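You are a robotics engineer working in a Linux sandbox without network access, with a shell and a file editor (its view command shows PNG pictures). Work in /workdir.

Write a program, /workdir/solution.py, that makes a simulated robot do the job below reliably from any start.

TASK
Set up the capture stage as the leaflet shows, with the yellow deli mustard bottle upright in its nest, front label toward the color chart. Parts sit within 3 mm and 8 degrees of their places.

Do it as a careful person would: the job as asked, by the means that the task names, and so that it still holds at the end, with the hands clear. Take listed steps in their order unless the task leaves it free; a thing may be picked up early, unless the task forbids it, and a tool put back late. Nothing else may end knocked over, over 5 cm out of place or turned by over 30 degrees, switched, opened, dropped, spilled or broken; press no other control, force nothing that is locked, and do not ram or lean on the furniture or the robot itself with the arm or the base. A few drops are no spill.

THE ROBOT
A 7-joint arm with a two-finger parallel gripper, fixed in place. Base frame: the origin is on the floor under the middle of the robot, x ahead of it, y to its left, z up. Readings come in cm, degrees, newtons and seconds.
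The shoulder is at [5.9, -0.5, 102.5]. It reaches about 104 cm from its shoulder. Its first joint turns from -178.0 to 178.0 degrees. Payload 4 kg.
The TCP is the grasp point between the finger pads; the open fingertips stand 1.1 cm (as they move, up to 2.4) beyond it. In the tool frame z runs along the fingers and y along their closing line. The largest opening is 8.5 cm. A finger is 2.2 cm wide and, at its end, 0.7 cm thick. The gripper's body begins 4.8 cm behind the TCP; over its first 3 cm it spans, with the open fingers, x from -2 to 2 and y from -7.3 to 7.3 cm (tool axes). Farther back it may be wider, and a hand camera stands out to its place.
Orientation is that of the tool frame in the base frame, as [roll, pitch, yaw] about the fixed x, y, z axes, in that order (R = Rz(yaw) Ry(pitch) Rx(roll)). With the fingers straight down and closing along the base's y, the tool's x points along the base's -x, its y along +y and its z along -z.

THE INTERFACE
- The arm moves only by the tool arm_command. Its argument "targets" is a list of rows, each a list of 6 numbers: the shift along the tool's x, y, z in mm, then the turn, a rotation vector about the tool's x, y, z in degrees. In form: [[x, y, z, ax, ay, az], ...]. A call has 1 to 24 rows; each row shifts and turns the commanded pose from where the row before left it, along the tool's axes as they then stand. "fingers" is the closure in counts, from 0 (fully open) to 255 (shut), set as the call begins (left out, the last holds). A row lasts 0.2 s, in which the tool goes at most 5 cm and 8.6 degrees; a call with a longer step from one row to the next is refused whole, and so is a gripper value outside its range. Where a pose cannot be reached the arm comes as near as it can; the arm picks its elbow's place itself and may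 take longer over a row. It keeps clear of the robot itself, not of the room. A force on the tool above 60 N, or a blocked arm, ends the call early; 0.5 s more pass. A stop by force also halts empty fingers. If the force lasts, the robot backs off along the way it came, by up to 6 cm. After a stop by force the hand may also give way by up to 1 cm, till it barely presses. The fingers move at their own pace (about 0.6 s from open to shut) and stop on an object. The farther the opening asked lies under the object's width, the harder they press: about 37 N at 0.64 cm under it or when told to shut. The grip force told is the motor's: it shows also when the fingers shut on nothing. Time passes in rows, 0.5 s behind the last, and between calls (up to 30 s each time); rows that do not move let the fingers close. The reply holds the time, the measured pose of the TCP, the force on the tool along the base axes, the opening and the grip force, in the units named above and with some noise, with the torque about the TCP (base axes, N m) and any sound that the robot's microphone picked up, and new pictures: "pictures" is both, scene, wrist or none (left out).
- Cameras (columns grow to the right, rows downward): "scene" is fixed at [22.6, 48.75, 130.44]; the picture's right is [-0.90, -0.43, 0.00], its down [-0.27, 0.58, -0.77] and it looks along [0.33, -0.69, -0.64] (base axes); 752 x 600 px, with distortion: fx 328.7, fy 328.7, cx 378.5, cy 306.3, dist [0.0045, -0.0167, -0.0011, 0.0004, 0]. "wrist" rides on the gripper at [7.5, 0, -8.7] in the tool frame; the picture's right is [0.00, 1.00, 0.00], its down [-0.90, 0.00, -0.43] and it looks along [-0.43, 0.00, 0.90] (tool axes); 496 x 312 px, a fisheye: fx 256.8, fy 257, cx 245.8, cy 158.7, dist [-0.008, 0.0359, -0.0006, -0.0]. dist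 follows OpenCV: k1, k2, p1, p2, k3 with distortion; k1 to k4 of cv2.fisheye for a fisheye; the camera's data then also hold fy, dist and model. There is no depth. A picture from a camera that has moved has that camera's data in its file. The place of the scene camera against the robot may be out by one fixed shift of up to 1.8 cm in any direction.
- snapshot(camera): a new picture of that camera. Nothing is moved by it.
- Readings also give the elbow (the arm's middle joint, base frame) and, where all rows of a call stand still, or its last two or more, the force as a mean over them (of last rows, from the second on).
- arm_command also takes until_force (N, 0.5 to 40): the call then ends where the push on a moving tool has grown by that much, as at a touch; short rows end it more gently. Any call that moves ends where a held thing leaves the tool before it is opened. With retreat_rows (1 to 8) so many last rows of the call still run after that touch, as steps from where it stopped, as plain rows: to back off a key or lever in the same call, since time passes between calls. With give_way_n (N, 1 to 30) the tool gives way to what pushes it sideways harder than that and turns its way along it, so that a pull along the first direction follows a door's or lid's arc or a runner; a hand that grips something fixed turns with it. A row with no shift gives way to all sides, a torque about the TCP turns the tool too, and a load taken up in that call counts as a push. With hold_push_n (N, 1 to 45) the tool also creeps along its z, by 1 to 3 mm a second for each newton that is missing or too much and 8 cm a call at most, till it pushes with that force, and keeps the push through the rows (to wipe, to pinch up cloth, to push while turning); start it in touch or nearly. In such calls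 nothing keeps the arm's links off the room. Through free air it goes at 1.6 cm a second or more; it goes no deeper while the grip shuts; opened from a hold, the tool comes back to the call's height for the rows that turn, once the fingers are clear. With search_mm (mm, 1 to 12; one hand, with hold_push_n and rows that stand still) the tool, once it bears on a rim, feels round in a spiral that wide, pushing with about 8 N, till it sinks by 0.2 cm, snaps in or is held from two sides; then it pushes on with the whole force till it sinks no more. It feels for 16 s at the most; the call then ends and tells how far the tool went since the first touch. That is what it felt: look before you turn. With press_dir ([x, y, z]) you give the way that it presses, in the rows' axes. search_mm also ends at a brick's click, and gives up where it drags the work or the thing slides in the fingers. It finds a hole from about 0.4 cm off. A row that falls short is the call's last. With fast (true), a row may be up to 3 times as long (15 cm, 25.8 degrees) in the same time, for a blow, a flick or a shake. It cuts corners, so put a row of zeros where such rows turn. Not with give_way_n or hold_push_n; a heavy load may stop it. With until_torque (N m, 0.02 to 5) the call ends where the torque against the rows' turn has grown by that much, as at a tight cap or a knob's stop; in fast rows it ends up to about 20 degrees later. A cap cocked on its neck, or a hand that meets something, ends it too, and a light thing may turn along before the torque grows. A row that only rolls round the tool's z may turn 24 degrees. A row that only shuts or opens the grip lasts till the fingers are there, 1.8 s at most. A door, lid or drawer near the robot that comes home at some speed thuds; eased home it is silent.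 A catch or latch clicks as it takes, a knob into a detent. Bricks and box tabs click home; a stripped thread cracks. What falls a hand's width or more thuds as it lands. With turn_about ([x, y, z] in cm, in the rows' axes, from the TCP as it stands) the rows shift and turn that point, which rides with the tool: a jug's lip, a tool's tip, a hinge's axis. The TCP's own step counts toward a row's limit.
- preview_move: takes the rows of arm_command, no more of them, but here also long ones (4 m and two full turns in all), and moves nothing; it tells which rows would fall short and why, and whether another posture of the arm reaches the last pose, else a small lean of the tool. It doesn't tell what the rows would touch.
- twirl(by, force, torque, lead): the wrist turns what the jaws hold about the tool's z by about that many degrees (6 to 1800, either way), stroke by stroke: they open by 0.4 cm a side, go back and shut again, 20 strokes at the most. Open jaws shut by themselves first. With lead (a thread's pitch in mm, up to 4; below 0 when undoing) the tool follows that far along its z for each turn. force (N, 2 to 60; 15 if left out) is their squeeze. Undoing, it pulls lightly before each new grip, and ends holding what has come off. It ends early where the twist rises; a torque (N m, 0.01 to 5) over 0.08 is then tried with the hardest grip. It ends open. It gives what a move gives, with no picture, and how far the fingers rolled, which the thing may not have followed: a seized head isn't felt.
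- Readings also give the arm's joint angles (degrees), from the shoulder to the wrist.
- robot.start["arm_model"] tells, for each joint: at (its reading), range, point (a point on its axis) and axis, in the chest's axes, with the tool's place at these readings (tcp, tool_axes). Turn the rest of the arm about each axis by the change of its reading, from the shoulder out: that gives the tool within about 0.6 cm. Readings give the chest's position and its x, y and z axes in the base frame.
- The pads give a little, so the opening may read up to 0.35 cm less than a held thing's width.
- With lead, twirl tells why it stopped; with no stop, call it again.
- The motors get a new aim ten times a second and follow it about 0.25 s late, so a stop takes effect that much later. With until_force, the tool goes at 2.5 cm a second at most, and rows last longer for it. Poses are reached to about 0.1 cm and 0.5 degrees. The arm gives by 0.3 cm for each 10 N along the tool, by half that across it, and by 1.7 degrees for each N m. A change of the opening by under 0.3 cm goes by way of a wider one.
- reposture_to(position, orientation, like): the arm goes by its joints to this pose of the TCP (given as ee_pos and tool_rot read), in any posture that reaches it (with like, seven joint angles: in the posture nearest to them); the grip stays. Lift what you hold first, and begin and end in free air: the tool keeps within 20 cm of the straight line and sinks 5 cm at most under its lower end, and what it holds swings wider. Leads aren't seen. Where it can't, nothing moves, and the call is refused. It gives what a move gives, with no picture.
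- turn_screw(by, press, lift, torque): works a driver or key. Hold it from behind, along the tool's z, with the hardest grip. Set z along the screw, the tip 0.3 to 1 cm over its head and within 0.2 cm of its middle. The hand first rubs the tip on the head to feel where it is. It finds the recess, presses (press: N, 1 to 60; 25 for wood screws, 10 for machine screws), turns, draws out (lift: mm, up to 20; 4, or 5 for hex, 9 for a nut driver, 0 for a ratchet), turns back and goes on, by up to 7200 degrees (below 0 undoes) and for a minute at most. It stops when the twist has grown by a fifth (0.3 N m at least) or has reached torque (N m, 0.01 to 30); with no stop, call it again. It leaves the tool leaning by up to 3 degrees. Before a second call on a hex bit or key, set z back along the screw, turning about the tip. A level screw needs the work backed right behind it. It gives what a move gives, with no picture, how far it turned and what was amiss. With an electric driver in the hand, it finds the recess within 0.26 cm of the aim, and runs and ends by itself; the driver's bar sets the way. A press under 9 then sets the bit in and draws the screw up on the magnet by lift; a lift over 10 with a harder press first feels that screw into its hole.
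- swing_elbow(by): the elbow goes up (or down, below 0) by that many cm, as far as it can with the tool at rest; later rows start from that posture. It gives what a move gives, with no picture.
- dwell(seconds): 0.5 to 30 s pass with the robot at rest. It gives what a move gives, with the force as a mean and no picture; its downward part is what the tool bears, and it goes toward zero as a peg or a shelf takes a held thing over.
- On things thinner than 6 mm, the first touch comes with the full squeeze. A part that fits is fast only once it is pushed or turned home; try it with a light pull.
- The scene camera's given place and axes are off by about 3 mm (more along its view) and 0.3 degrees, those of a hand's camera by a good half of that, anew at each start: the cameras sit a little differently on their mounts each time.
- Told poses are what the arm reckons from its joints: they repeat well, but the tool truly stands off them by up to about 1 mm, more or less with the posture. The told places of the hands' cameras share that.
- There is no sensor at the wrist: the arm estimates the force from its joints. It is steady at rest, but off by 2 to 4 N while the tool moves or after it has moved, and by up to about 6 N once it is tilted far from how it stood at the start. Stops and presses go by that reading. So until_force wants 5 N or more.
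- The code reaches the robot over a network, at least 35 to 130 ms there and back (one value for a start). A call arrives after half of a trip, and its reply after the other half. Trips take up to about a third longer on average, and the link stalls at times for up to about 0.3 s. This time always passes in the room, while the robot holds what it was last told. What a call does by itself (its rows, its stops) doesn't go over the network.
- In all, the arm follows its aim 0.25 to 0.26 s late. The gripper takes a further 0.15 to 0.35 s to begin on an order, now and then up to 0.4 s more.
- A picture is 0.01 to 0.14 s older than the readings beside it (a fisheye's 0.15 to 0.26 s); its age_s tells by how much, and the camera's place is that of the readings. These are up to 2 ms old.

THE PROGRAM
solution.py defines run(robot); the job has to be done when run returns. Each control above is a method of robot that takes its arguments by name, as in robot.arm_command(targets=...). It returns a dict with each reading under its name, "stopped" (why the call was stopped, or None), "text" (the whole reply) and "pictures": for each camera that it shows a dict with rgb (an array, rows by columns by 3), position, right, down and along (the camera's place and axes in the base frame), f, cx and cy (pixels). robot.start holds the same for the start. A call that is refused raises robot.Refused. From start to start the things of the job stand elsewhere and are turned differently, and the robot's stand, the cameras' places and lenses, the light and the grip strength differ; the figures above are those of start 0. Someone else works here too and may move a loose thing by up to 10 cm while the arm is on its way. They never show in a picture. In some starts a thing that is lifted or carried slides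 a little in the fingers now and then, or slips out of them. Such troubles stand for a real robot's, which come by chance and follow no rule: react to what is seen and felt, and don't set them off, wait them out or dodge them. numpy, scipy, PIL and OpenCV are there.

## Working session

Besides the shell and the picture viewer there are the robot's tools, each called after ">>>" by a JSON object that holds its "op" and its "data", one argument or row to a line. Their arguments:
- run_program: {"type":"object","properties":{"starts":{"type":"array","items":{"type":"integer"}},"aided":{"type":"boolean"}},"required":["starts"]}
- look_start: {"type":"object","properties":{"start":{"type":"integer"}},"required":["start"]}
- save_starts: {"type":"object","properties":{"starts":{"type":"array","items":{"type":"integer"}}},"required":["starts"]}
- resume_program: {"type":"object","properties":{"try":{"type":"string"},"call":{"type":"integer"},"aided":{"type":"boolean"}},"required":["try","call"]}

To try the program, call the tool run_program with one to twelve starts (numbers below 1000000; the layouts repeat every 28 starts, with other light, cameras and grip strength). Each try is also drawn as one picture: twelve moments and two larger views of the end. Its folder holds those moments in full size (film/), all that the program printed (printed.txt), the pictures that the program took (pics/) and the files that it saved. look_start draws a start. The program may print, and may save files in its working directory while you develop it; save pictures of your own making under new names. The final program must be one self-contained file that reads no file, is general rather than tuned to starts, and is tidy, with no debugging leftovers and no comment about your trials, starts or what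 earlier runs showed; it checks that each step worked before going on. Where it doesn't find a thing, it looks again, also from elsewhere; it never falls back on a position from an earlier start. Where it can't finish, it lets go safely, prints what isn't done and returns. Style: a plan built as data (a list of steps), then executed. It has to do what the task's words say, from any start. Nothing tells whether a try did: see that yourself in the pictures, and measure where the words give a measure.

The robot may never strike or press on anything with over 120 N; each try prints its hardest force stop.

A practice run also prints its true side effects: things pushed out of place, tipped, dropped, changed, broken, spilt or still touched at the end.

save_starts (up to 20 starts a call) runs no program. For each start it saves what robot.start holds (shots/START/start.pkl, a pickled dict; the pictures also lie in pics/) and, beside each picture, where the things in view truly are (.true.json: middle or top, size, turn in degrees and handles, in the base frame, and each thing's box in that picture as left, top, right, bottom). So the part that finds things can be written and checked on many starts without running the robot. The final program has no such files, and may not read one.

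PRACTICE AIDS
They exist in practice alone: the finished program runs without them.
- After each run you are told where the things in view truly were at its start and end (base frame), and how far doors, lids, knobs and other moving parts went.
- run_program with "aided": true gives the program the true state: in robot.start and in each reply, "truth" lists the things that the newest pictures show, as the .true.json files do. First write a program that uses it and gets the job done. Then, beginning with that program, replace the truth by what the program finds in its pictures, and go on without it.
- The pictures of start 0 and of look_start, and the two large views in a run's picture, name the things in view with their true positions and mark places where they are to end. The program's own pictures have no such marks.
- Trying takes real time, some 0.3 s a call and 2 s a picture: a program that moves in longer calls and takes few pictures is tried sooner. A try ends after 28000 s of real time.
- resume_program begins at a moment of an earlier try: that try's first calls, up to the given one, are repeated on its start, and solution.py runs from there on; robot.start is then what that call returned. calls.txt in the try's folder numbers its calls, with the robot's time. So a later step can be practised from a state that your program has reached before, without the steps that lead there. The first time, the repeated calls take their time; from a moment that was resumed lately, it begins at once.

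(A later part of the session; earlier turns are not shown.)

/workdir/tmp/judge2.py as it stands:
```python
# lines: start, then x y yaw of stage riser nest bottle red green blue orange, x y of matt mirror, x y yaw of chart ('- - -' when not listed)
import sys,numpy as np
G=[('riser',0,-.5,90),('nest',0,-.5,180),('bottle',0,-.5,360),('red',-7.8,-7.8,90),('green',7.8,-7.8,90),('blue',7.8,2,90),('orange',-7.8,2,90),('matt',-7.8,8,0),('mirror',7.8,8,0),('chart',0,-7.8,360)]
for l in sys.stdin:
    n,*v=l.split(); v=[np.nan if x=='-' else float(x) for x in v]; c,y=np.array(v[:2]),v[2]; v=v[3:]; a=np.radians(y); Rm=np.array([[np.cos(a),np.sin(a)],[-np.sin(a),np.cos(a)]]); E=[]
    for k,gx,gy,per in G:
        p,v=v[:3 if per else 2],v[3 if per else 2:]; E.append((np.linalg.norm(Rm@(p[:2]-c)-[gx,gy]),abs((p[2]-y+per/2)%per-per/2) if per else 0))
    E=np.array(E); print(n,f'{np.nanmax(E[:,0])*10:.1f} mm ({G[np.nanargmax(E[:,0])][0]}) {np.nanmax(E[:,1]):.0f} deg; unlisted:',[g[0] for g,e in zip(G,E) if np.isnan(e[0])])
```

View /workdir/runs/040_start180/film.png

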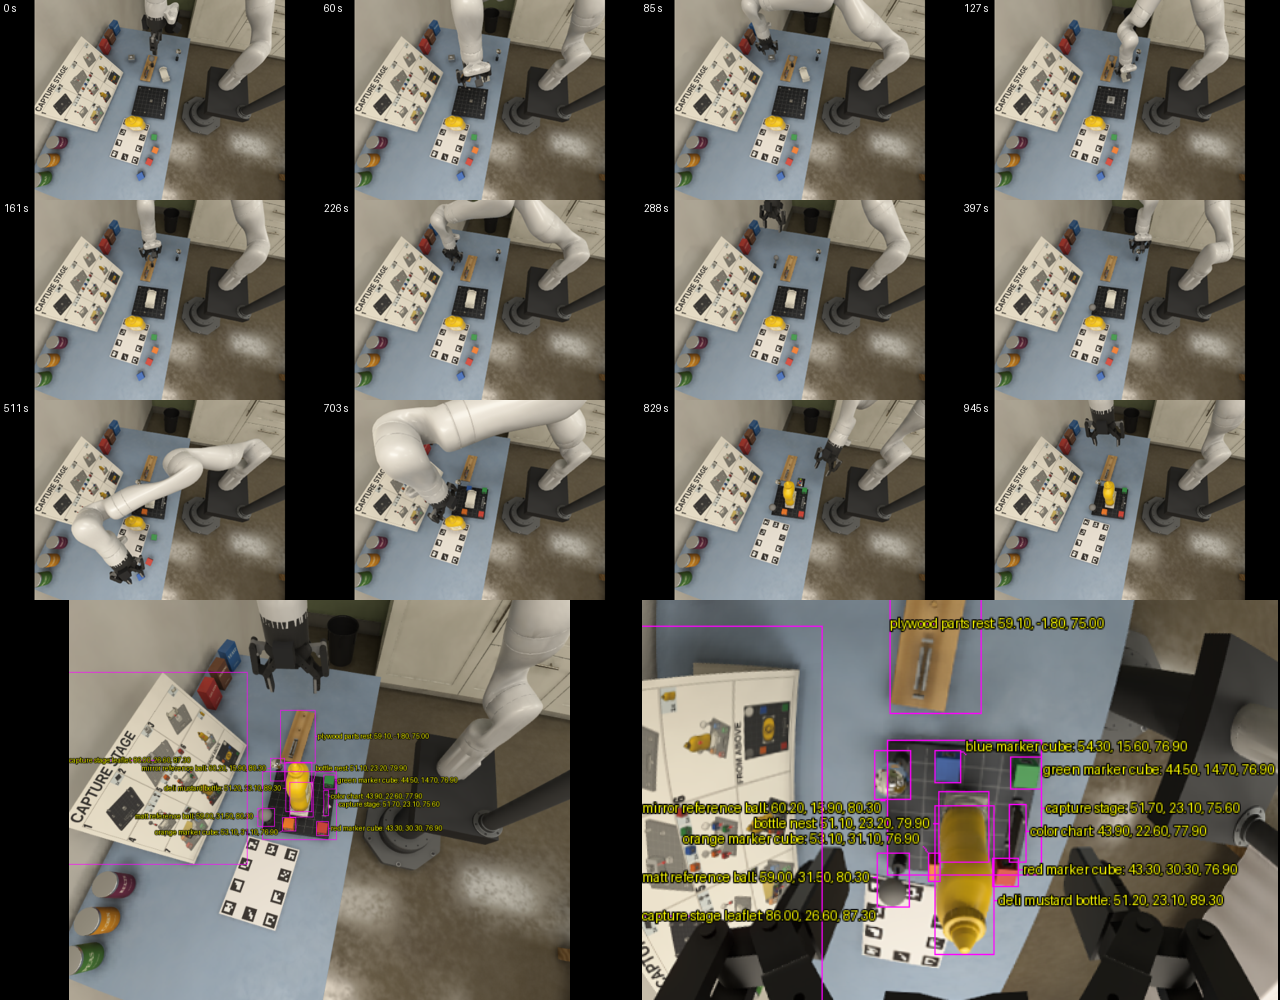

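>>> {"op": "run_program", "data": {
  "starts": [170,171,172,173,174,175,232,237]
}}

```text
start 170: the program ran to its end; ended at 696 s after 386 calls; force stops 0; side effects: none; picture: runs/041_start170/film.png
truly, at the start (base frame, cm): capture stage middle [60.2, 10.9, 75.6], turned -91.0 degrees; riser block middle [50.6, -30.6, 76.0], turned 50.0 degrees; bottle nest middle [49.9, -8.9, 75.5], turned -89.0 degrees; deli mustard bottle middle [68.9, 32.4, 83.7], turned 60.0 degrees; red marker cube middle [43.2, 20.3, 75.5], turned -95.0 degrees; green marker cube middle [51.6, 35.7, 75.5], turned -161.0 degrees; blue marker cube middle [46.4, 7.1, 75.5], turned -155.0 degrees; orange marker cube middle [48.8, 29.5, 75.5], turned -161.0 degrees; matt reference ball middle [45.3, 1.3, 78.9], turned 164.0 degrees; mirror reference ball middle [72.7, -8.4, 78.9], turned 7.0 degrees; color chart middle [61.0, -6.6, 77.4], turned -82.0 degrees
truly, at the end (base frame, cm): capture stage middle [60.2, 10.9, 75.6], turned -91.0 degrees; riser block middle [59.6, 10.9, 77.4], turned 89.0 degrees; bottle nest middle [59.7, 10.9, 79.9], turned -91.0 degrees; deli mustard bottle middle [59.6, 10.9, 89.3], turned -92.0 degrees; red marker cube middle [52.5, 18.8, 76.9], turned 179.0 degrees; green marker cube middle [52.2, 3.2, 76.9], turned 179.0 degrees; blue marker cube middle [62.1, 3.1, 76.9], turned 179.0 degrees; orange marker cube middle [62.3, 18.7, 76.9], turned 179.0 degrees; matt reference ball middle [68.2, 18.6, 80.3], turned 178.0 degrees; mirror reference ball middle [68.0, 3.0, 80.3], turned 21.0 degrees; color chart middle [52.4, 11.0, 77.9], turned -91.0 degrees; plywood parts rest middle [61.9, -12.5, 75.0], turned -82.0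 degrees; capture stage leaflet middle [91.5, 12.2, 87.3], turned -97.0 degrees
red cube: it slipped out of the grip
The stage is set up.

start 171: the program ran to its end; ended at 601 s after 321 calls; force stops 0; side effects: none; picture: runs/041_start171/film.png
truly, at the start (base frame, cm): capture stage middle [57.1, 11.9, 75.6], turned -84.0 degrees; riser block middle [43.7, -10.4, 76.0], turned -4.0 degrees; bottle nest middle [51.4, -9.8, 75.5], turned -82.0 degrees; deli mustard bottle middle [65.5, 30.0, 83.7], turned 174.0 degrees; red marker cube middle [51.1, 53.5, 75.5], turned -59.0 degrees; green marker cube middle [54.5, 32.7, 75.5], turned 72.0 degrees; blue marker cube middle [46.3, 40.1, 75.5], turned 48.0 degrees; orange marker cube middle [75.3, 20.2, 75.5], turned -173.0 degrees; matt reference ball middle [77.7, 1.8, 78.9], turned -93.0 degrees; mirror reference ball middle [45.7, -27.5, 78.9], turned 40.0 degrees; color chart middle [63.0, -6.0, 77.4], turned -90.0 degrees; plywood parts rest middle [63.0, -12.0, 75.0], turned -90.0 degrees
truly, at the end (base frame, cm): capture stage middle [57.1, 11.9, 75.6], turned -84.0 degrees; riser block middle [56.6, 11.9, 77.4], turned 6.0 degrees; bottle nest middle [56.6, 11.8, 79.9], turned -84.0 degrees; deli mustard bottle middle [56.6, 11.7, 89.3], turned -83.0 degrees; red marker cube middle [48.5, 18.8, 76.9], turned -174.0 degrees; green marker cube middle [50.3, 3.3, 76.9], turned 7.0 degrees; blue marker cube middle [59.9, 4.4, 76.9], turned 7.0 degrees; orange marker cube middle [58.2, 19.8, 76.9], turned -173.0 degrees; matt reference ball middle [64.2, 20.5, 80.3], turned -71.0 degrees; mirror reference ball middle [66.0, 5.1, 80.3], turned 77.0 degrees; color chart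 middle [49.4, 11.1, 77.9], turned -84.0 degrees; plywood parts rest middle [62.9, -12.0, 75.0], turned -90.0 degrees
riser: it slipped out of the grip
The stage is set up.

start 172: the program ran to its end; ended at 677 s after 389 calls; force stops 0; side effects: none; picture: runs/041_start172/film.png
truly, at the start (base frame, cm): capture stage middle [59.0, 13.0, 75.6], turned -90.0 degrees; riser block middle [72.9, -6.4, 76.0], turned 15.0 degrees; bottle nest middle [47.1, -7.7, 75.5], turned -65.0 degrees; deli mustard bottle middle [67.7, 32.4, 83.7], turned -66.0 degrees; red marker cube middle [42.8, 36.4, 75.5], turned 100.0 degrees; green marker cube middle [47.1, 28.4, 75.5], turned 153.0 degrees; blue marker cube middle [50.3, 36.3, 75.5], turned -107.0 degrees; orange marker cube middle [54.3, 57.2, 75.5], turned 92.0 degrees; matt reference ball middle [70.0, -27.5, 78.9], turned -99.0 degrees; mirror reference ball middle [62.0, -25.8, 78.9], turned -124.0 degrees; color chart middle [63.4, -4.3, 77.4], turned -86.0 degrees; small marker board middle [65.0, 40.4, 74.2], turned -83.0 degrees
truly, at the end (base frame, cm): capture stage middle [59.0, 13.0, 75.6], turned -90.0 degrees; riser block middle [58.5, 13.0, 77.4], turned 0.0 degrees; bottle nest middle [58.6, 13.0, 79.9], turned -90.0 degrees; deli mustard bottle middle [58.5, 13.0, 89.3], turned -90.0 degrees; red marker cube middle [51.3, 20.8, 76.9], turned 90.0 degrees; green marker cube middle [51.2, 5.1, 76.9], turned 90.0 degrees; blue marker cube middle [61.0, 5.1, 76.9], turned -180.0 degrees; orange marker cube middle [61.0, 20.7, 76.9], turned 0.0 degrees; matt reference ball middle [67.0, 20.7, 80.3], turned -54.0 degrees; mirror reference ball middle [67.0, 5.1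, 80.3], turned -94.0 degrees; color chart middle [51.2, 13.0, 77.9], turned -90.0 degrees; plywood parts rest middle [63.8, -10.3, 75.0], turned -86.0 degrees; capture stage leaflet middle [92.8, 9.1, 87.3], turned -93.0 degrees
chart: it slipped out of the grip
The stage is set up.

start 173: the program ran to its end; ended at 494 s after 296 calls; force stops 0; side effects: none; picture: runs/041_start173/film.png
truly, at the start (base frame, cm): capture stage middle [68.3, 16.5, 75.6], turned -93.0 degrees; riser block middle [50.7, -17.6, 76.0], turned 154.0 degrees; bottle nest middle [51.9, -3.5, 75.5], turned -47.0 degrees; deli mustard bottle middle [68.8, 34.3, 83.7], turned 40.0 degrees; red marker cube middle [51.7, 30.4, 75.5], turned 42.0 degrees; green marker cube middle [57.7, 60.4, 75.5], turned -167.0 degrees; blue marker cube middle [53.5, 22.7, 75.5], turned -45.0 degrees; orange marker cube middle [55.7, 44.5, 75.5], turned 19.0 degrees; matt reference ball middle [78.4, -4.3, 78.9], turned 70.0 degrees; mirror reference ball middle [48.5, 12.3, 78.9], turned 40.0 degrees; color chart middle [68.0, -1.0, 77.4], turned -90.0 degrees; small marker board middle [68.0, 43.0, 74.2], turned -90.0 degrees
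truly, at the end (base frame, cm): capture stage middle [68.3, 16.5, 75.6], turned -93.0 degrees; riser block middle [67.8, 16.6, 77.4], turned 176.0 degrees; bottle nest middle [67.9, 16.6, 79.9], turned -94.0 degrees; deli mustard bottle middle [67.9, 16.5, 89.3], turned -93.0 degrees; red marker cube middle [61.1, 24.8, 76.9], turned -3.0 degrees; green marker cube middle [60.0, 9.3, 76.9], turned 176.0 degrees; blue marker cube middle [69.9, 8.7, 76.9], turned -93.0 degrees; matt reference ball middle [76.8, 23.8, 80.3], turned 96.0 degrees; mirror reference ball middle [75.8, 8.3, 80.3], turned 21.0 degrees; color chart middle [60.6, 17.0, 77.9], turned -94.0 degrees; plywood parts rest middle [68.0, -7.0, 75.0], turned -90.0 degrees
The stage is set up.

start 174: the program ran to its end; ended at 500 s after 276 calls; force stops 0; side effects: none; picture: runs/041_start174/film.png
truly, at the start (base frame, cm): capture stage middle [63.6, 13.0, 75.6], turned -96.0 degrees; riser block middle [47.3, -22.6, 76.0], turned 43.0 degrees; bottle nest middle [46.9, 0.8, 75.5], turned -99.0 degrees; deli mustard bottle middle [70.8, 34.1, 83.7], turned -113.0 degrees; red marker cube middle [49.4, 27.3, 75.5], turned 84.0 degrees; green marker cube middle [52.4, 37.0, 75.5], turned 15.0 degrees; blue marker cube middle [49.2, 49.2, 75.5], turned 26.0 degrees; orange marker cube middle [43.9, 19.4, 75.5], turned -13.0 degrees; matt reference ball middle [72.6, -25.2, 78.9], turned 51.0 degrees; mirror reference ball middle [47.9, -10.8, 78.9], turned -162.0 degrees; color chart middle [62.5, -10.4, 77.4], turned -96.0 degrees; small marker board middle [69.6, 40.2, 74.2], turned -89.0 degrees
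truly, at the end (base frame, cm): capture stage middle [63.6, 13.0, 75.6], turned -96.0 degrees; riser block middle [63.1, 13.0, 77.4], turned 84.0 degrees; bottle nest middle [63.1, 13.0, 79.9], turned -96.0 degrees; deli mustard bottle middle [63.1, 13.0, 89.3], turned -96.0 degrees; red marker cube middle [56.7, 21.5, 76.9], turned 84.0 degrees; green marker cube middle [55.1, 6.0, 76.9], turned -6.0 degrees; blue marker cube middle [64.9, 5.0, 76.9], turned -5.0 degrees; matt reference ball middle [72.3, 19.9, 80.3], turned 90.0 degrees; mirror reference ball middle [70.8, 4.4, 80.3], turned -137.0 degrees; color chart middle [55.8, 13.8, 77.9], turned -96.0 degrees; plywood parts rest middle [61.8, -16.4, 75.0], turned -96.0 degrees; capture stage leaflet middle [92.6, 15.6, 87.3], turned -82.0 degrees
The stage is set up.

start 175: the program ran to its end; ended at 663 s after 381 calls; force stops 0; side effects: none; picture: runs/041_start175/film.png
truly, at the start (base frame, cm): capture stage middle [65.4, 7.1, 75.6], turned -90.0 degrees; riser block middle [58.4, -26.0, 76.0], turned 155.0 degrees; bottle nest middle [63.8, -13.9, 75.5], turned -108.0 degrees; deli mustard bottle middle [77.5, 31.7, 83.7], turned 96.0 degrees; red marker cube middle [54.3, 24.5, 75.5], turned 145.0 degrees; green marker cube middle [61.3, 36.3, 75.5], turned 31.0 degrees; blue marker cube middle [61.2, 45.5, 75.5], turned -173.0 degrees; orange marker cube middle [63.4, 24.7, 75.5], turned 155.0 degrees; matt reference ball middle [77.9, -23.0, 79.8], turned -33.0 degrees; mirror reference ball middle [55.4, -9.7, 78.9], turned -71.0 degrees; color chart middle [74.4, -15.5, 77.4], turned -83.0 degrees
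truly, at the end (base frame, cm): capture stage middle [65.4, 7.1, 75.6], turned -90.0 degrees; riser block middle [64.9, 7.1, 77.4], turned 180.0 degrees; bottle nest middle [64.9, 7.1, 79.9], turned -90.0 degrees; deli mustard bottle middle [65.0, 7.1, 89.3], turned -91.0 degrees; red marker cube middle [57.7, 14.9, 76.9], turned 180.0 degrees; green marker cube middle [57.6, -0.7, 76.9], turned 0.0 degrees; blue marker cube middle [67.4, -0.7, 76.9], turned 179.0 degrees; matt reference ball middle [73.5, 14.8, 80.3], turned -4.0 degrees; mirror reference ball middle [73.3, -0.8, 80.3], turned -56.0 degrees; color chart middle [57.7, 7.2, 77.9], turned -91.0 degrees; plywood parts rest middle [75.0, -21.4, 75.0], turned -83.0 degrees
riser: it slipped out of the grip
nest: it slipped out of the grip
red cube: it slipped out of the grip
The stage is set up.

start 232: the program ran to its end; ended at 636 s after 352 calls; force stops 0; side effects: none; picture: runs/041_start232/film.png
truly, at the start (base frame, cm): capture stage middle [55.4, 18.5, 75.6], turned -2.0 degrees; riser block middle [54.6, -17.8, 76.0], turned -92.0 degrees; bottle nest middle [53.2, -1.4, 75.5], turned 17.0 degrees; deli mustard bottle middle [64.2, 42.0, 83.7], turned -64.0 degrees; red marker cube middle [51.5, 39.8, 75.5], turned 40.0 degrees; green marker cube middle [47.6, 34.0, 75.5], turned -108.0 degrees; blue marker cube middle [51.5, 64.4, 75.5], turned -155.0 degrees; orange marker cube middle [52.3, 47.9, 75.5], turned 20.0 degrees; matt reference ball middle [63.2, -23.4, 78.9], turned -149.0 degrees; mirror reference ball middle [73.7, -4.2, 75.9], turned 91.0 degrees; color chart middle [66.4, 0.1, 77.4], turned -89.0 degrees; small marker board middle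 [64.2, 42.0, 74.2], turned -89.0 degrees
truly, at the end (base frame, cm): capture stage middle [55.4, 18.5, 75.6], turned -2.0 degrees; riser block middle [55.4, 18.0, 77.4], turned -92.0 degrees; bottle nest middle [55.4, 18.0, 79.9], turned -2.0 degrees; deli mustard bottle middle [55.3, 18.0, 89.3], turned -2.0 degrees; red marker cube middle [47.4, 11.0, 76.9], turned -2.0 degrees; green marker cube middle [63.0, 10.5, 76.9], turned 179.0 degrees; blue marker cube middle [63.3, 20.3, 76.9], turned 178.0 degrees; orange marker cube middle [47.7, 20.7, 76.9], turned -1.0 degrees; matt reference ball middle [47.8, 26.7, 80.3], turned -90.0 degrees; mirror reference ball middle [63.4, 26.2, 80.3], turned 4.0 degrees; color chart middle [55.2, 10.7, 77.9], turned -2.0 degrees; capture stage leaflet middle [89.1, 25.1, 87.3], turned -97.0 degrees; small marker board middle [64.2, 42.0, 74.2], turned -89.0 degrees; plywood parts rest middle [66.4, -5.9, 75.0], turned -89.0 degrees
The stage is set up.

start 237: the program ran to its end; ended at 958 s after 454 calls; force stops 0; side effects: none; picture: runs/041_start237/film.png
truly, at the start (base frame, cm): capture stage middle [59.9, 9.5, 75.6], turned 14.0 degrees; riser block middle [51.3, -23.1, 76.0], turned 131.0 degrees; bottle nest middle [48.1, -12.2, 75.5], turned -29.0 degrees; deli mustard bottle middle [67.3, 34.3, 83.7], turned -65.0 degrees; red marker cube middle [45.9, 30.1, 75.5], turned 160.0 degrees; green marker cube middle [51.9, 27.2, 75.5], turned -137.0 degrees; blue marker cube middle [43.7, 0.6, 75.5], turned 70.0 degrees; orange marker cube middle [76.9, 37.3, 75.5], turned -90.0 degrees; matt reference ball middle [69.6, -8.1, 78.9], turned -29.0 degrees; mirror reference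 ball middle [78.7, -22.4, 78.9], turned -64.0 degrees; color chart middle [63.0, -11.0, 77.4], turned -90.0 degrees; plywood parts rest middle [63.0, -17.0, 75.0], turned -90.0 degrees
truly, at the end (base frame, cm): capture stage middle [59.9, 9.5, 75.6], turned 14.0 degrees; riser block middle [60.1, 9.0, 77.4], turned 13.0 degrees; bottle nest middle [60.0, 9.0, 79.9], turned 13.0 degrees; deli mustard bottle middle [59.9, 9.1, 89.3], turned 15.0 degrees; red marker cube middle [54.2, 0.1, 76.9], turned 104.0 degrees; green marker cube middle [69.3, 3.7, 76.9], turned -166.0 degrees; blue marker cube middle [67.1, 13.2, 76.9], turned 102.0 degrees; orange marker cube middle [51.9, 9.6, 76.9], turned -76.0 degrees; matt reference ball middle [50.5, 15.4, 80.3], turned 0.0 degrees; mirror reference ball middle [65.7, 19.1, 80.3], turned -21.0 degrees; color chart middle [61.7, 1.9, 77.9], turned 14.0 degrees; capture stage leaflet middle [91.6, 11.1, 87.3], turned -84.0 degrees; small marker board middle [67.2, 34.3, 74.2], turned -90.0 degrees; plywood parts rest middle [63.0, -17.0, 75.0], turned -90.0 degrees
riser: it slipped out of the grip
The stage is set up.
```

```bash
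cd /workdir && python3 tmp/judge2.py <<'E'
170 60.2 10.9 -91 59.6 10.9 89 59.7 10.9 -91 59.6 10.9 -92 52.5 18.8 179 52.2 3.2 179 62.1 3.1 179 62.3 18.7 179 68.2 18.6 68.0 3.0 52.4 11.0 -91
171 57.1 11.9 -84 56.6 11.9 6 56.6 11.8 -84 56.6 11.7 -83 48.5 18.8 -174 50.3 3.3 7 59.9 4.4 7 58.2 19.8 -173 64.2 20.5 66.0 5.1 49.4 11.1 -84
172 59.0 13.0 -90 58.5 13.0 0 58.6 13.0 -90 58.5 13.0 -90 51.3 20.8 90 51.2 5.1 90 61.0 5.1 -180 61.0 20.7 0 67.0 20.7 67.0 5.1 51.2 13.0 -90
173 68.3 16.5 -93 67.8 16.6 176 67.9 16.6 -94 67.9 16.5 -93 61.1 24.8 -3 60.0 9.3 176 69.9 8.7 -93 - - - 76.8 23.8 75.8 8.3 60.6 17.0 -94
174 63.6 13.0 -96 63.1 13.0 84 63.1 13.0 -96 63.1 13.0 -96 56.7 21.5 84 55.1 6.0 -6 64.9 5.0 -5 - - - 72.3 19.9 70.8 4.4 55.8 13.8 -96
175 65.4 7.1 -90 64.9 7.1 180 64.9 7.1 -90 65.0 7.1 -91 57.7 14.9 180 57.6 -0.7 0 67.4 -0.7 179 - - - 73.5 14.8 73.3 -0.8 57.7 7.2 -91
232 55.4 18.5 -2 55.4 18.0 -92 55.4 18.0 -2 55.3 18.0 -2 47.4 11.0 -2 63.0 10.5 179 63.3 20.3 178 47.7 20.7 -1 47.8 26.7 63.4 26.2 55.2 10.7 -2
237 59.9 9.5 14 60.1 9.0 13 60.0 9.0 13 59.9 9.1 15 54.2 0.1 104 69.3 3.7 -166 67.1 13.2 102 51.9 9.6 -76 50.5 15.4 65.7 19.1 61.7 1.9 14
E
python3 - <<'E'
import glob,cv2,numpy as np
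rows=[]
for r in (173,174,175):
    f=sorted(glob.glob(f'/workdir/runs/041_start{r}/pics/*wrist*.png')+glob.glob(f'/workdir/runs/041_start{r}/pics/*wrist*.jpg'))[-3:]
    print(f); rows.append(np.hstack([cv2.imread(x) for x in f]))
cv2.imwrite('/workdir/tmp/a.png',np.vstack(rows))
E
cat runs/041_start237/printed.txt | head
```

```text
170 1.4 mm (matt) 1 deg; unlisted: []
171 1.8 mm (mirror) 1 deg; unlisted: []
172 1.0 mm (nest) 0 deg; unlisted: []
173 2.1 mm (red) 1 deg; unlisted: ['orange']
174 1.3 mm (blue) 1 deg; unlisted: ['orange']
175 1.4 mm (mirror) 1 deg; unlisted: ['orange']
232 1.1 mm (matt) 1 deg; unlisted: []
237 1.7 mm (mirror) 2 deg; unlisted: []
['/workdir/runs/041_start173/pics/328_wrist.png', '/workdir/runs/041_start173/pics/330_wrist.png', '/workdir/runs/041_start173/pics/333_wrist.png']
['/workdir/runs/041_start174/pics/308_wrist.png', '/workdir/runs/041_start174/pics/310_wrist.png', '/workdir/runs/041_start174/pics/313_wrist.png']
['/workdir/runs/041_start175/pics/421_wrist.png', '/workdir/runs/041_start175/pics/424_wrist.png', '/workdir/runs/041_start175/pics/427_wrist.png']
riser: it slipped out of the grip
The stage is set up.
```

View /workdir/tmp/a.png

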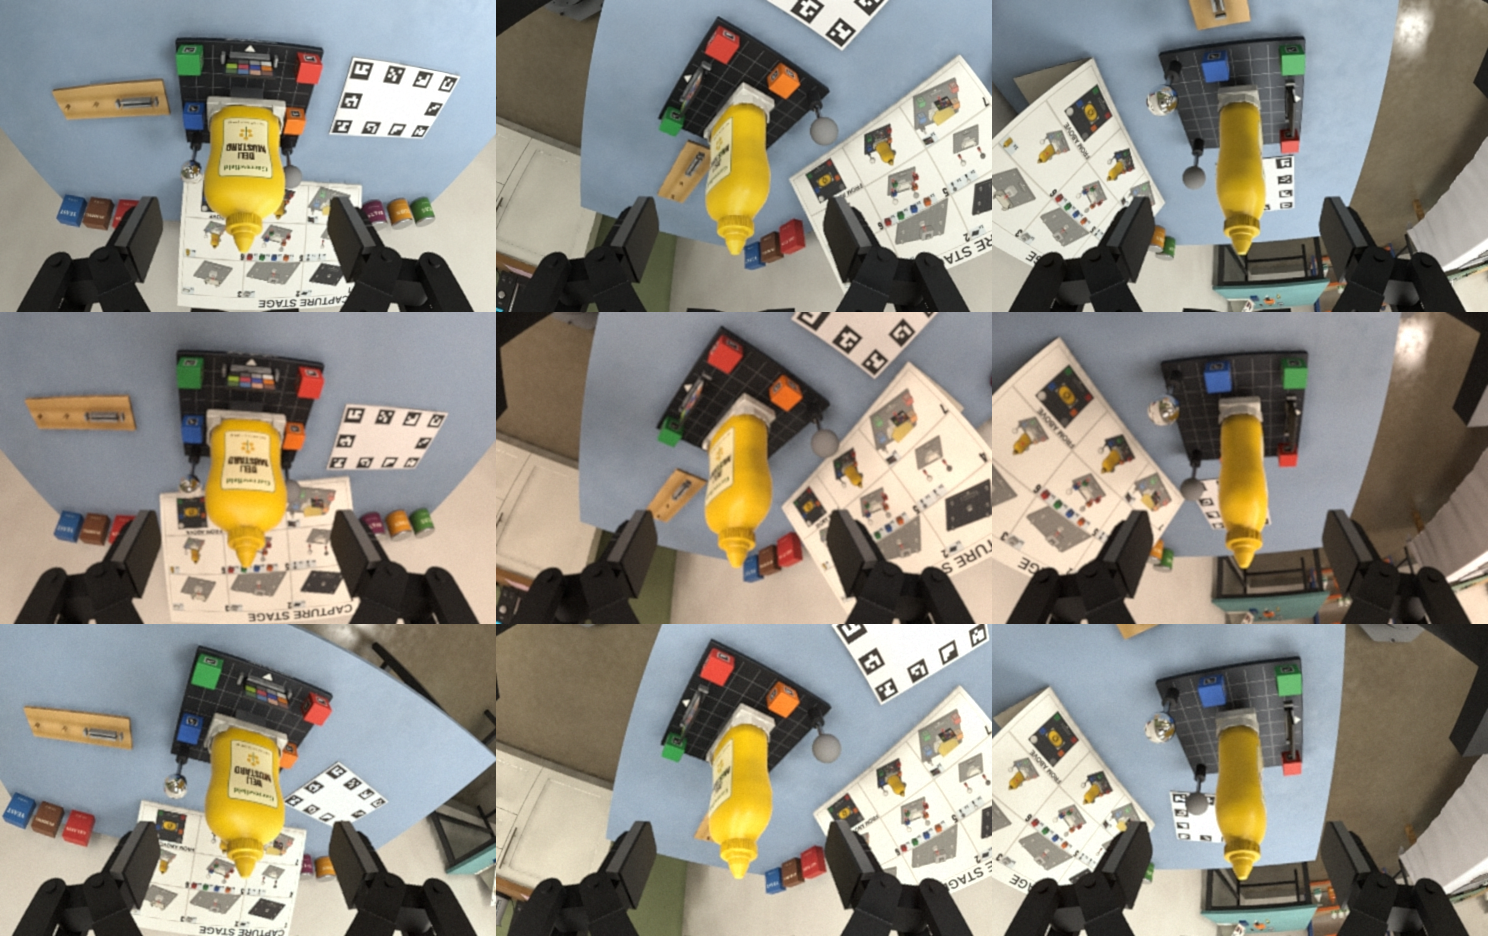

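>>> {"op": "run_program", "data": {
  "starts": [238,221,177,178,179,184,185,187]
}}

```text
start 238: the program ran to its end; ended at 493 s after 279 calls; force stops 0; side effects: none; picture: runs/042_start238/film.png
truly, at the start (base frame, cm): capture stage middle [61.9, 18.2, 75.6], turned 92.0 degrees; riser block middle [80.9, 9.3, 76.0], turned 13.0 degrees; bottle nest middle [53.8, -1.6, 75.5], turned 101.0 degrees; deli mustard bottle middle [72.6, 38.8, 83.7], turned -176.0 degrees; red marker cube middle [58.6, 51.4, 75.5], turned -148.0 degrees; green marker cube middle [49.1, 51.9, 75.5], turned 13.0 degrees; blue marker cube middle [58.1, 43.7, 75.5], turned -163.0 degrees; orange marker cube middle [51.0, 39.1, 75.5], turned 134.0 degrees; matt reference ball middle [60.9, -12.8, 78.9], turned 44.0 degrees; mirror reference ball middle [53.5, -13.4, 78.9], turned 175.0 degrees; color chart middle [70.7, -2.2, 77.4], turned -75.0 degrees
truly, at the end (base frame, cm): capture stage middle [61.9, 18.2, 75.6], turned 92.0 degrees; riser block middle [62.4, 18.3, 77.4], turned 2.0 degrees; bottle nest middle [62.3, 18.3, 79.9], turned 92.0 degrees; deli mustard bottle middle [62.2, 18.2, 89.3], turned 93.0 degrees; red marker cube middle [70.0, 10.7, 76.9], turned -178.0 degrees; green marker cube middle [69.4, 26.3, 76.9], turned 2.0 degrees; blue marker cube middle [59.6, 25.9, 76.9], turned -178.0 degrees; orange marker cube middle [60.2, 10.3, 76.9], turned 93.0 degrees; matt reference ball middle [54.2, 10.1, 80.3], turned 61.0 degrees; mirror reference ball middle [53.6, 25.6, 80.3], turned -138.0 degrees; color chart middle [69.6, 18.5, 77.9], turned 93.0 degrees; small marker board middle [73.2, 42.8, 74.2], turned -99.0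 degrees; capture stage leaflet middle [99.1, 24.6, 87.3], turned -98.0 degrees
The stage is set up.

start 221: the program ran to its end; ended at 626 s after 347 calls; force stops 0; side effects: none; picture: runs/042_start221/film.png
truly, at the start (base frame, cm): capture stage middle [61.9, 7.9, 75.6], turned -95.0 degrees; riser block middle [45.6, -29.8, 76.0], turned 121.0 degrees; bottle nest middle [45.2, -11.7, 75.5], turned -90.0 degrees; deli mustard bottle middle [58.1, 33.7, 83.7], turned -78.0 degrees; red marker cube middle [47.0, 1.8, 75.5], turned 50.0 degrees; green marker cube middle [72.8, 25.0, 75.5], turned 69.0 degrees; blue marker cube middle [49.4, 41.2, 75.5], turned 131.0 degrees; orange marker cube middle [56.1, 53.0, 75.5], turned 155.0 degrees; matt reference ball middle [81.7, -21.2, 78.9], turned -49.0 degrees; mirror reference ball middle [54.7, -9.1, 75.5], turned 87.0 degrees; color chart middle [63.0, -11.0, 77.4], turned -90.0 degrees; plywood parts rest middle [63.0, -17.0, 75.0], turned -90.0 degrees; capture stage leaflet middle [91.5, 7.1, 87.3], turned -90.0 degrees
truly, at the end (base frame, cm): capture stage middle [61.9, 7.9, 75.6], turned -95.0 degrees; riser block middle [61.3, 7.9, 77.4], turned 174.0 degrees; bottle nest middle [61.3, 7.9, 79.9], turned -96.0 degrees; deli mustard bottle middle [61.4, 8.0, 89.3], turned -96.0 degrees; red marker cube middle [54.8, 16.4, 76.9], turned -5.0 degrees; green marker cube middle [53.4, 0.9, 76.9], turned 85.0 degrees; blue marker cube middle [63.2, 0.0, 76.9], turned 84.0 degrees; orange marker cube middle [64.6, 15.5, 76.9], turned 174.0 degrees; matt reference ball middle [70.6, 14.9, 80.3], turned -10.0 degrees; mirror reference ball middle [69.1, -0.6, 80.3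], turned 166.0 degrees; color chart middle [54.1, 8.7, 77.9], turned -96.0 degrees; plywood parts rest middle [63.0, -17.0, 75.0], turned -90.0 degrees; capture stage leaflet middle [91.5, 7.1, 87.3], turned -90.0 degrees
mirror ball: it slipped out of the grip
The stage is set up.

start 177: the program ran to its end; ended at 521 s after 284 calls; force stops 0; side effects: none; picture: runs/042_start177/film.png
truly, at the start (base frame, cm): capture stage middle [53.1, 21.8, 75.6], turned -94.0 degrees; riser block middle [51.6, -19.1, 76.0], turned -149.0 degrees; bottle nest middle [45.3, 1.5, 75.5], turned -90.0 degrees; deli mustard bottle middle [55.7, 39.0, 83.7], turned 2.0 degrees; red marker cube middle [36.5, 12.5, 75.5], turned 102.0 degrees; green marker cube middle [41.0, 46.4, 75.5], turned 16.0 degrees; blue marker cube middle [56.9, 65.5, 75.5], turned 49.0 degrees; orange marker cube middle [41.0, 40.2, 75.5], turned -25.0 degrees; matt reference ball middle [38.5, -19.9, 78.9], turned -111.0 degrees; mirror reference ball middle [52.8, 0.1, 78.9], turned -54.0 degrees; color chart middle [66.3, 3.7, 77.4], turned -92.0 degrees; small marker board middle [58.6, 47.5, 74.2], turned -103.0 degrees
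truly, at the end (base frame, cm): capture stage middle [53.1, 21.8, 75.6], turned -94.0 degrees; riser block middle [52.6, 21.8, 77.4], turned -95.0 degrees; bottle nest middle [52.6, 21.7, 79.9], turned 86.0 degrees; deli mustard bottle middle [52.7, 21.8, 89.3], turned -94.0 degrees; red marker cube middle [46.0, 30.1, 76.9], turned 176.0 degrees; green marker cube middle [44.7, 14.6, 76.9], turned -5.0 degrees; blue marker cube middle [54.5, 13.8, 76.9], turned 86.0 degrees; orange marker cube middle [55.7, 29.3, 76.9], turned -94.0 degrees; matt reference ball middle [61.6, 28.9, 80.3], turned -56.0 degrees; mirror reference ball middle [60.5, 13.4, 80.3], turned -44.0 degrees; color chart middle [45.3, 22.4, 77.9], turned -94.0 degrees; plywood parts rest middle [66.1, -2.3, 75.0], turned -92.0 degrees; capture stage leaflet middle [89.4, 25.8, 87.3], turned -83.0 degrees
The stage is set up.

start 178: the program ran to its end; ended at 531 s after 296 calls; force stops 0; side effects: none; picture: runs/042_start178/film.png
truly, at the start (base frame, cm): capture stage middle [62.6, 23.8, 75.6], turned -96.0 degrees; riser block middle [44.6, -3.0, 76.0], turned -15.0 degrees; bottle nest middle [52.6, -1.4, 75.5], turned -88.0 degrees; deli mustard bottle middle [62.6, 51.5, 83.7], turned 130.0 degrees; red marker cube middle [47.2, 42.2, 75.5], turned -147.0 degrees; green marker cube middle [46.4, 48.7, 75.5], turned 154.0 degrees; blue marker cube middle [43.9, 59.2, 75.5], turned 86.0 degrees; orange marker cube middle [47.5, 25.1, 75.5], turned -138.0 degrees; matt reference ball middle [75.3, -6.4, 78.9], turned -169.0 degrees; mirror reference ball middle [55.1, 8.1, 78.9], turned 21.0 degrees; color chart middle [67.9, 0.9, 77.4], turned -100.0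 degrees
truly, at the end (base frame, cm): capture stage middle [62.6, 23.8, 75.6], turned -96.0 degrees; riser block middle [62.1, 23.8, 77.4], turned -5.0 degrees; bottle nest middle [62.1, 23.8, 79.9], turned -96.0 degrees; deli mustard bottle middle [62.2, 23.8, 89.3], turned -95.0 degrees; red marker cube middle [55.7, 32.3, 76.9], turned 174.0 degrees; green marker cube middle [54.1, 16.8, 76.9], turned 175.0 degrees; blue marker cube middle [63.9, 15.9, 76.9], turned 175.0 degrees; orange marker cube middle [65.4, 31.3, 76.9], turned -96.0 degrees; matt reference ball middle [71.3, 30.8, 80.3], turned -144.0 degrees; mirror reference ball middle [69.9, 15.2, 80.3], turned 46.0 degrees; color chart middle [54.9, 24.5, 77.9], turned -95.0 degrees; capture stage leaflet middle [87.2, 23.8, 87.3], turned -87.0 degrees; plywood parts rest middle [66.9, -5.1, 75.0], turned -100.0 degrees
The stage is set up.

start 179: the program ran to its end; ended at 606 s after 324 calls; force stops 0; side effects: none; picture: runs/042_start179/film.png
truly, at the start (base frame, cm): capture stage middle [61.1, 22.7, 75.6], turned -91.0 degrees; riser block middle [65.2, -18.0, 76.0], turned -87.0 degrees; bottle nest middle [48.0, 2.7, 75.5], turned -88.0 degrees; deli mustard bottle middle [61.9, 39.1, 83.7], turned 9.0 degrees; red marker cube middle [44.0, 33.6, 75.5], turned -122.0 degrees; green marker cube middle [42.9, 52.4, 75.5], turned -116.0 degrees; blue marker cube middle [44.4, 46.1, 75.5], turned -119.0 degrees; orange marker cube middle [50.1, 55.5, 75.5], turned 173.0 degrees; matt reference ball middle [60.9, -5.6, 79.8], turned -86.0 degrees; mirror reference ball middle [71.5, 6.7, 78.9], turned -132.0 degrees; color chart middle [62.0, 5.5, 77.4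], turned -87.0 degrees
truly, at the end (base frame, cm): capture stage middle [61.1, 22.7, 75.6], turned -91.0 degrees; riser block middle [60.6, 22.7, 77.4], turned -91.0 degrees; bottle nest middle [60.6, 22.7, 79.9], turned -91.0 degrees; deli mustard bottle middle [60.6, 22.6, 89.3], turned -92.0 degrees; red marker cube middle [53.5, 30.6, 76.9], turned -92.0 degrees; green marker cube middle [53.2, 15.0, 76.9], turned 179.0 degrees; blue marker cube middle [63.0, 14.8, 76.9], turned -91.0 degrees; orange marker cube middle [63.3, 30.5, 76.9], turned 179.0 degrees; matt reference ball middle [69.3, 30.3, 80.3], turned 166.0 degrees; mirror reference ball middle [69.0, 14.7, 80.3], turned -135.0 degrees; color chart middle [53.3, 22.9, 77.9], turned -91.0 degrees; plywood parts rest middle [62.0, 0.3, 75.0], turned -88.0 degrees; capture stage leaflet middle [91.5, 19.8, 87.3], turned -91.0 degrees
matt ball: it slipped out of the grip
The stage is set up.

start 184: the program ran to its end; ended at 558 s after 300 calls; force stops 0; side effects: none; picture: runs/042_start184/film.png
truly, at the start (base frame, cm): capture stage middle [57.1, 17.9, 75.6], turned -92.0 degrees; riser block middle [65.7, 3.4, 76.0], turned 89.0 degrees; bottle nest middle [43.4, -1.9, 75.5], turned -53.0 degrees; deli mustard bottle middle [58.9, 37.2, 83.7], turned 77.0 degrees; red marker cube middle [45.0, 36.4, 75.5], turned -164.0 degrees; green marker cube middle [43.3, 42.9, 75.5], turned -52.0 degrees; blue marker cube middle [40.5, 9.9, 75.5], turned 44.0 degrees; orange marker cube middle [46.0, 65.6, 75.5], turned -66.0 degrees; matt reference ball middle [56.8, -23.3, 78.9], turned 41.0 degrees; mirror reference ball middle [46.0, -16.1, 78.9], turned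 -128.0 degrees; color chart middle [58.0, -1.0, 77.4], turned -90.0 degrees; plywood parts rest middle [58.0, -7.0, 75.0], turned -90.0 degrees
truly, at the end (base frame, cm): capture stage middle [57.1, 17.9, 75.6], turned -92.0 degrees; bottle nest middle [56.6, 17.9, 79.9], turned -92.0 degrees; deli mustard bottle middle [56.5, 17.8, 89.3], turned -92.0 degrees; red marker cube middle [49.6, 26.0, 76.9], turned 178.0 degrees; green marker cube middle [49.1, 10.3, 76.9], turned -92.0 degrees; blue marker cube middle [58.8, 10.1, 76.9], turned 88.0 degrees; orange marker cube middle [59.3, 25.6, 76.9], turned -92.0 degrees; matt reference ball middle [65.3, 25.4, 80.3], turned 84.0 degrees; mirror reference ball middle [64.8, 9.9, 80.3], turned -99.0 degrees; color chart middle [49.3, 18.1, 77.9], turned -91.0 degrees; plywood parts rest middle [58.0, -7.0, 75.0], turned -90.0 degrees; capture stage leaflet middle [86.9, 16.7, 87.3], turned -74.0 degrees
The stage is set up.

start 185: the program ran to its end; ended at 547 s after 288 calls; force stops 0; side effects: none; picture: runs/042_start185/film.png
truly, at the start (base frame, cm): capture stage middle [69.0, 13.0, 75.6], turned -90.0 degrees; riser block middle [52.8, 7.4, 76.0], turned 133.0 degrees; bottle nest middle [59.1, -7.4, 75.5], turned 6.0 degrees; deli mustard bottle middle [74.4, 29.8, 83.7], turned 131.0 degrees; red marker cube middle [62.7, 44.1, 75.5], turned -140.0 degrees; green marker cube middle [67.5, 57.4, 75.5], turned 72.0 degrees; blue marker cube middle [62.8, 31.8, 75.5], turned 136.0 degrees; orange marker cube middle [55.3, 24.7, 75.5], turned -63.0 degrees; matt reference ball middle [63.8, -15.7, 78.9], turned -38.0 degrees; mirror reference ball middle [86.7,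 -11.9, 78.9], turned 177.0 degrees; color chart middle [73.1, -9.1, 77.4], turned -90.0 degrees; plywood parts rest middle [73.1, -15.1, 75.0], turned -90.0 degrees
truly, at the end (base frame, cm): capture stage middle [69.0, 13.0, 75.6], turned -90.0 degrees; riser block middle [68.6, 13.0, 77.4], turned -180.0 degrees; bottle nest middle [68.6, 13.0, 79.9], turned 90.0 degrees; deli mustard bottle middle [68.5, 13.0, 89.3], turned -90.0 degrees; red marker cube middle [61.3, 20.8, 76.9], turned 90.0 degrees; green marker cube middle [61.2, 5.2, 76.9], turned 90.0 degrees; blue marker cube middle [71.1, 5.2, 76.9], turned 90.0 degrees; orange marker cube middle [71.0, 20.7, 76.9], turned 180.0 degrees; matt reference ball middle [77.0, 20.8, 80.3], turned -8.0 degrees; mirror reference ball middle [77.0, 5.1, 80.3], turned -168.0 degrees; color chart middle [61.2, 13.0, 77.9], turned -90.0 degrees; plywood parts rest middle [73.1, -15.1, 75.0], turned -90.0 degrees
The stage is set up.

start 187: the program ran to its end; ended at 500 s after 284 calls; force stops 0; side effects: none; picture: runs/042_start187/film.png
truly, at the start (base frame, cm): capture stage middle [55.9, 12.8, 75.6], turned -92.0 degrees; riser block middle [72.6, -10.1, 76.0], turned 122.0 degrees; bottle nest middle [47.5, -7.7, 75.5], turned 151.0 degrees; deli mustard bottle middle [60.0, 34.3, 83.7], turned 177.0 degrees; red marker cube middle [44.6, 35.0, 75.5], turned 113.0 degrees; green marker cube middle [64.7, 56.9, 75.5], turned -40.0 degrees; blue marker cube middle [44.0, 47.0, 75.5], turned -146.0 degrees; orange marker cube middle [42.8, 29.2, 75.5], turned 29.0 degrees; matt reference ball middle [49.6, -25.0, 78.9], turned 74.0 degrees; mirror reference ball middle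 [64.3, -16.4, 79.8], turned 54.0 degrees; color chart middle [61.7, -5.0, 77.4], turned -88.0 degrees; plywood parts rest middle [61.9, -11.0, 75.0], turned -88.0 degrees
truly, at the end (base frame, cm): capture stage middle [55.9, 12.8, 75.6], turned -92.0 degrees; riser block middle [55.4, 12.8, 77.4], turned 178.0 degrees; bottle nest middle [55.4, 12.7, 79.9], turned -92.0 degrees; deli mustard bottle middle [55.3, 12.7, 89.3], turned -93.0 degrees; red marker cube middle [48.4, 20.8, 76.9], turned 88.0 degrees; green marker cube middle [47.8, 5.2, 76.9], turned -2.0 degrees; blue marker cube middle [57.7, 5.0, 76.9], turned 178.0 degrees; orange marker cube middle [58.1, 20.5, 76.9], turned -2.0 degrees; matt reference ball middle [64.1, 20.3, 80.3], turned 117.0 degrees; mirror reference ball middle [63.6, 4.8, 80.3], turned 82.0 degrees; color chart middle [48.1, 13.1, 77.9], turned -92.0 degrees; plywood parts rest middle [61.9, -11.0, 75.0], turned -88.0 degrees; capture stage leaflet middle [87.7, 11.6, 87.3], turned -90.0 degrees
The stage is set up.
```

```bash
cd /workdir && cmp solution.py tmp/solution_040.py && sed -n 1,40p solution.py && grep -n -i "open(\|pickle\|truth\|imwrite\|start [0-9]\|trial\|debug\|todo" solution.py; grep -n "print(" solution.py
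```

```text
"""Sets up the capture stage as its leaflet shows. Lengths are in cm; a pose is a 4 x 4 matrix."""
import collections
import functools
import itertools
from dataclasses import dataclass, field, replace

import cv2
import numpy as np
from scipy import ndimage
from scipy.sparse import coo_matrix
from scipy.sparse.csgraph import dijkstra
from scipy.spatial import ConvexHull, KDTree
from scipy.spatial.transform import Rotation

RIGHT, BACK, UP = np.eye(3)


# ---------------------------------------------------------------- geometry

def shift(x=0.0, y=0.0, z=0.0):
    pose = np.eye(4)
    pose[:3, 3] = x, y, z
    return pose


def turn(x=0.0, y=0.0, z=0.0):
    """The pose of a rotation vector in degrees."""
    pose = np.eye(4)
    pose[:3, :3] = cv2.Rodrigues(np.radians([x, y, z], dtype=float))[0]
    return pose


def inverse(pose):
    back = np.eye(4)
    back[:3, :3] = pose[:3, :3].T
    back[:3, 3] = -pose[:3, 3] @ pose[:3, :3]
    return back


def place(pose, points):
1316:    def open(self, opening):
1498:            self.arm.open(8.5)
1747:        self.arm.open(min(self.arm.opening, move.width + PICK_GAP))
1750:            self.arm.open(move.width + PICK_GAP)
1783:        self.arm.open(opening)
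1954:                print(f"{part.name}: {trouble}")
1979:                print(f"{name}: {trouble}")
2002:            print(trouble)
2004:    print(f"Not done: {', '.join(left)}." if left else "The stage is set up.")
```

```bash
cd /workdir && python3 tmp/judge2.py <<'E'
238 61.9 18.2 92 62.4 18.3 2 62.3 18.3 92 62.2 18.2 93 70.0 10.7 -178 69.4 26.3 2 59.6 25.9 -178 60.2 10.3 93 54.2 10.1 53.6 25.6 69.6 18.5 93
221 61.9 7.9 -95 61.3 7.9 174 61.3 7.9 -96 61.4 8.0 -96 54.8 16.4 -5 53.4 0.9 85 63.2 0.0 84 64.6 15.5 174 70.6 14.9 69.1 -0.6 54.1 8.7 -96
177 53.1 21.8 -94 52.6 21.8 -95 52.6 21.7 86 52.7 21.8 -94 46.0 30.1 176 44.7 14.6 -5 54.5 13.8 86 55.7 29.3 -94 61.6 28.9 60.5 13.4 45.3 22.4 -94
178 62.6 23.8 -96 62.1 23.8 -5 62.1 23.8 -96 62.2 23.8 -95 55.7 32.3 174 54.1 16.8 175 63.9 15.9 175 65.4 31.3 -96 71.3 30.8 69.9 15.2 54.9 24.5 -95
179 61.1 22.7 -91 60.6 22.7 -91 60.6 22.7 -91 60.6 22.6 -92 53.5 30.6 -92 53.2 15.0 179 63.0 14.8 -91 63.3 30.5 179 69.3 30.3 69.0 14.7 53.3 22.9 -91
184 57.1 17.9 -92 - - - 56.6 17.9 -92 56.5 17.8 -92 49.6 26.0 178 49.1 10.3 -92 58.8 10.1 88 59.3 25.6 -92 65.3 25.4 64.8 9.9 49.3 18.1 -91
185 69.0 13.0 -90 68.6 13.0 -180 68.6 13.0 90 68.5 13.0 -90 61.3 20.8 90 61.2 5.2 90 71.1 5.2 90 71.0 20.7 180 77.0 20.8 77.0 5.1 61.2 13.0 -90
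187 55.9 12.8 -92 55.4 12.8 178 55.4 12.7 -92 55.3 12.7 -93 48.4 20.8 88 47.8 5.2 -2 57.7 5.0 178 58.1 20.5 -2 64.1 20.3 63.6 4.8 48.1 13.1 -92
E
cat runs/04[012]_start*/printed.txt | sort | uniq -c; grep -l slipped runs/04[012]_start*/printed.txt | wc -l
```

```text
238 2.0 mm (bottle) 1 deg; unlisted: []
221 1.2 mm (chart) 1 deg; unlisted: []
177 1.5 mm (orange) 1 deg; unlisted: []
178 1.6 mm (mirror) 1 deg; unlisted: []
179 1.1 mm (bottle) 1 deg; unlisted: []
184 1.5 mm (bottle) 1 deg; unlisted: ['riser']
185 1.0 mm (mirror) 0 deg; unlisted: []
187 1.5 mm (bottle) 1 deg; unlisted: []
     24 The stage is set up.
      2 bottle: it slipped out of the grip
      2 chart: it slipped out of the grip
      3 matt ball: it slipped out of the grip
      1 mirror ball: it slipped out of the grip
      1 nest: it slipped out of the grip
      2 red cube: it slipped out of the grip
      3 riser: it slipped out of the grip
8
```

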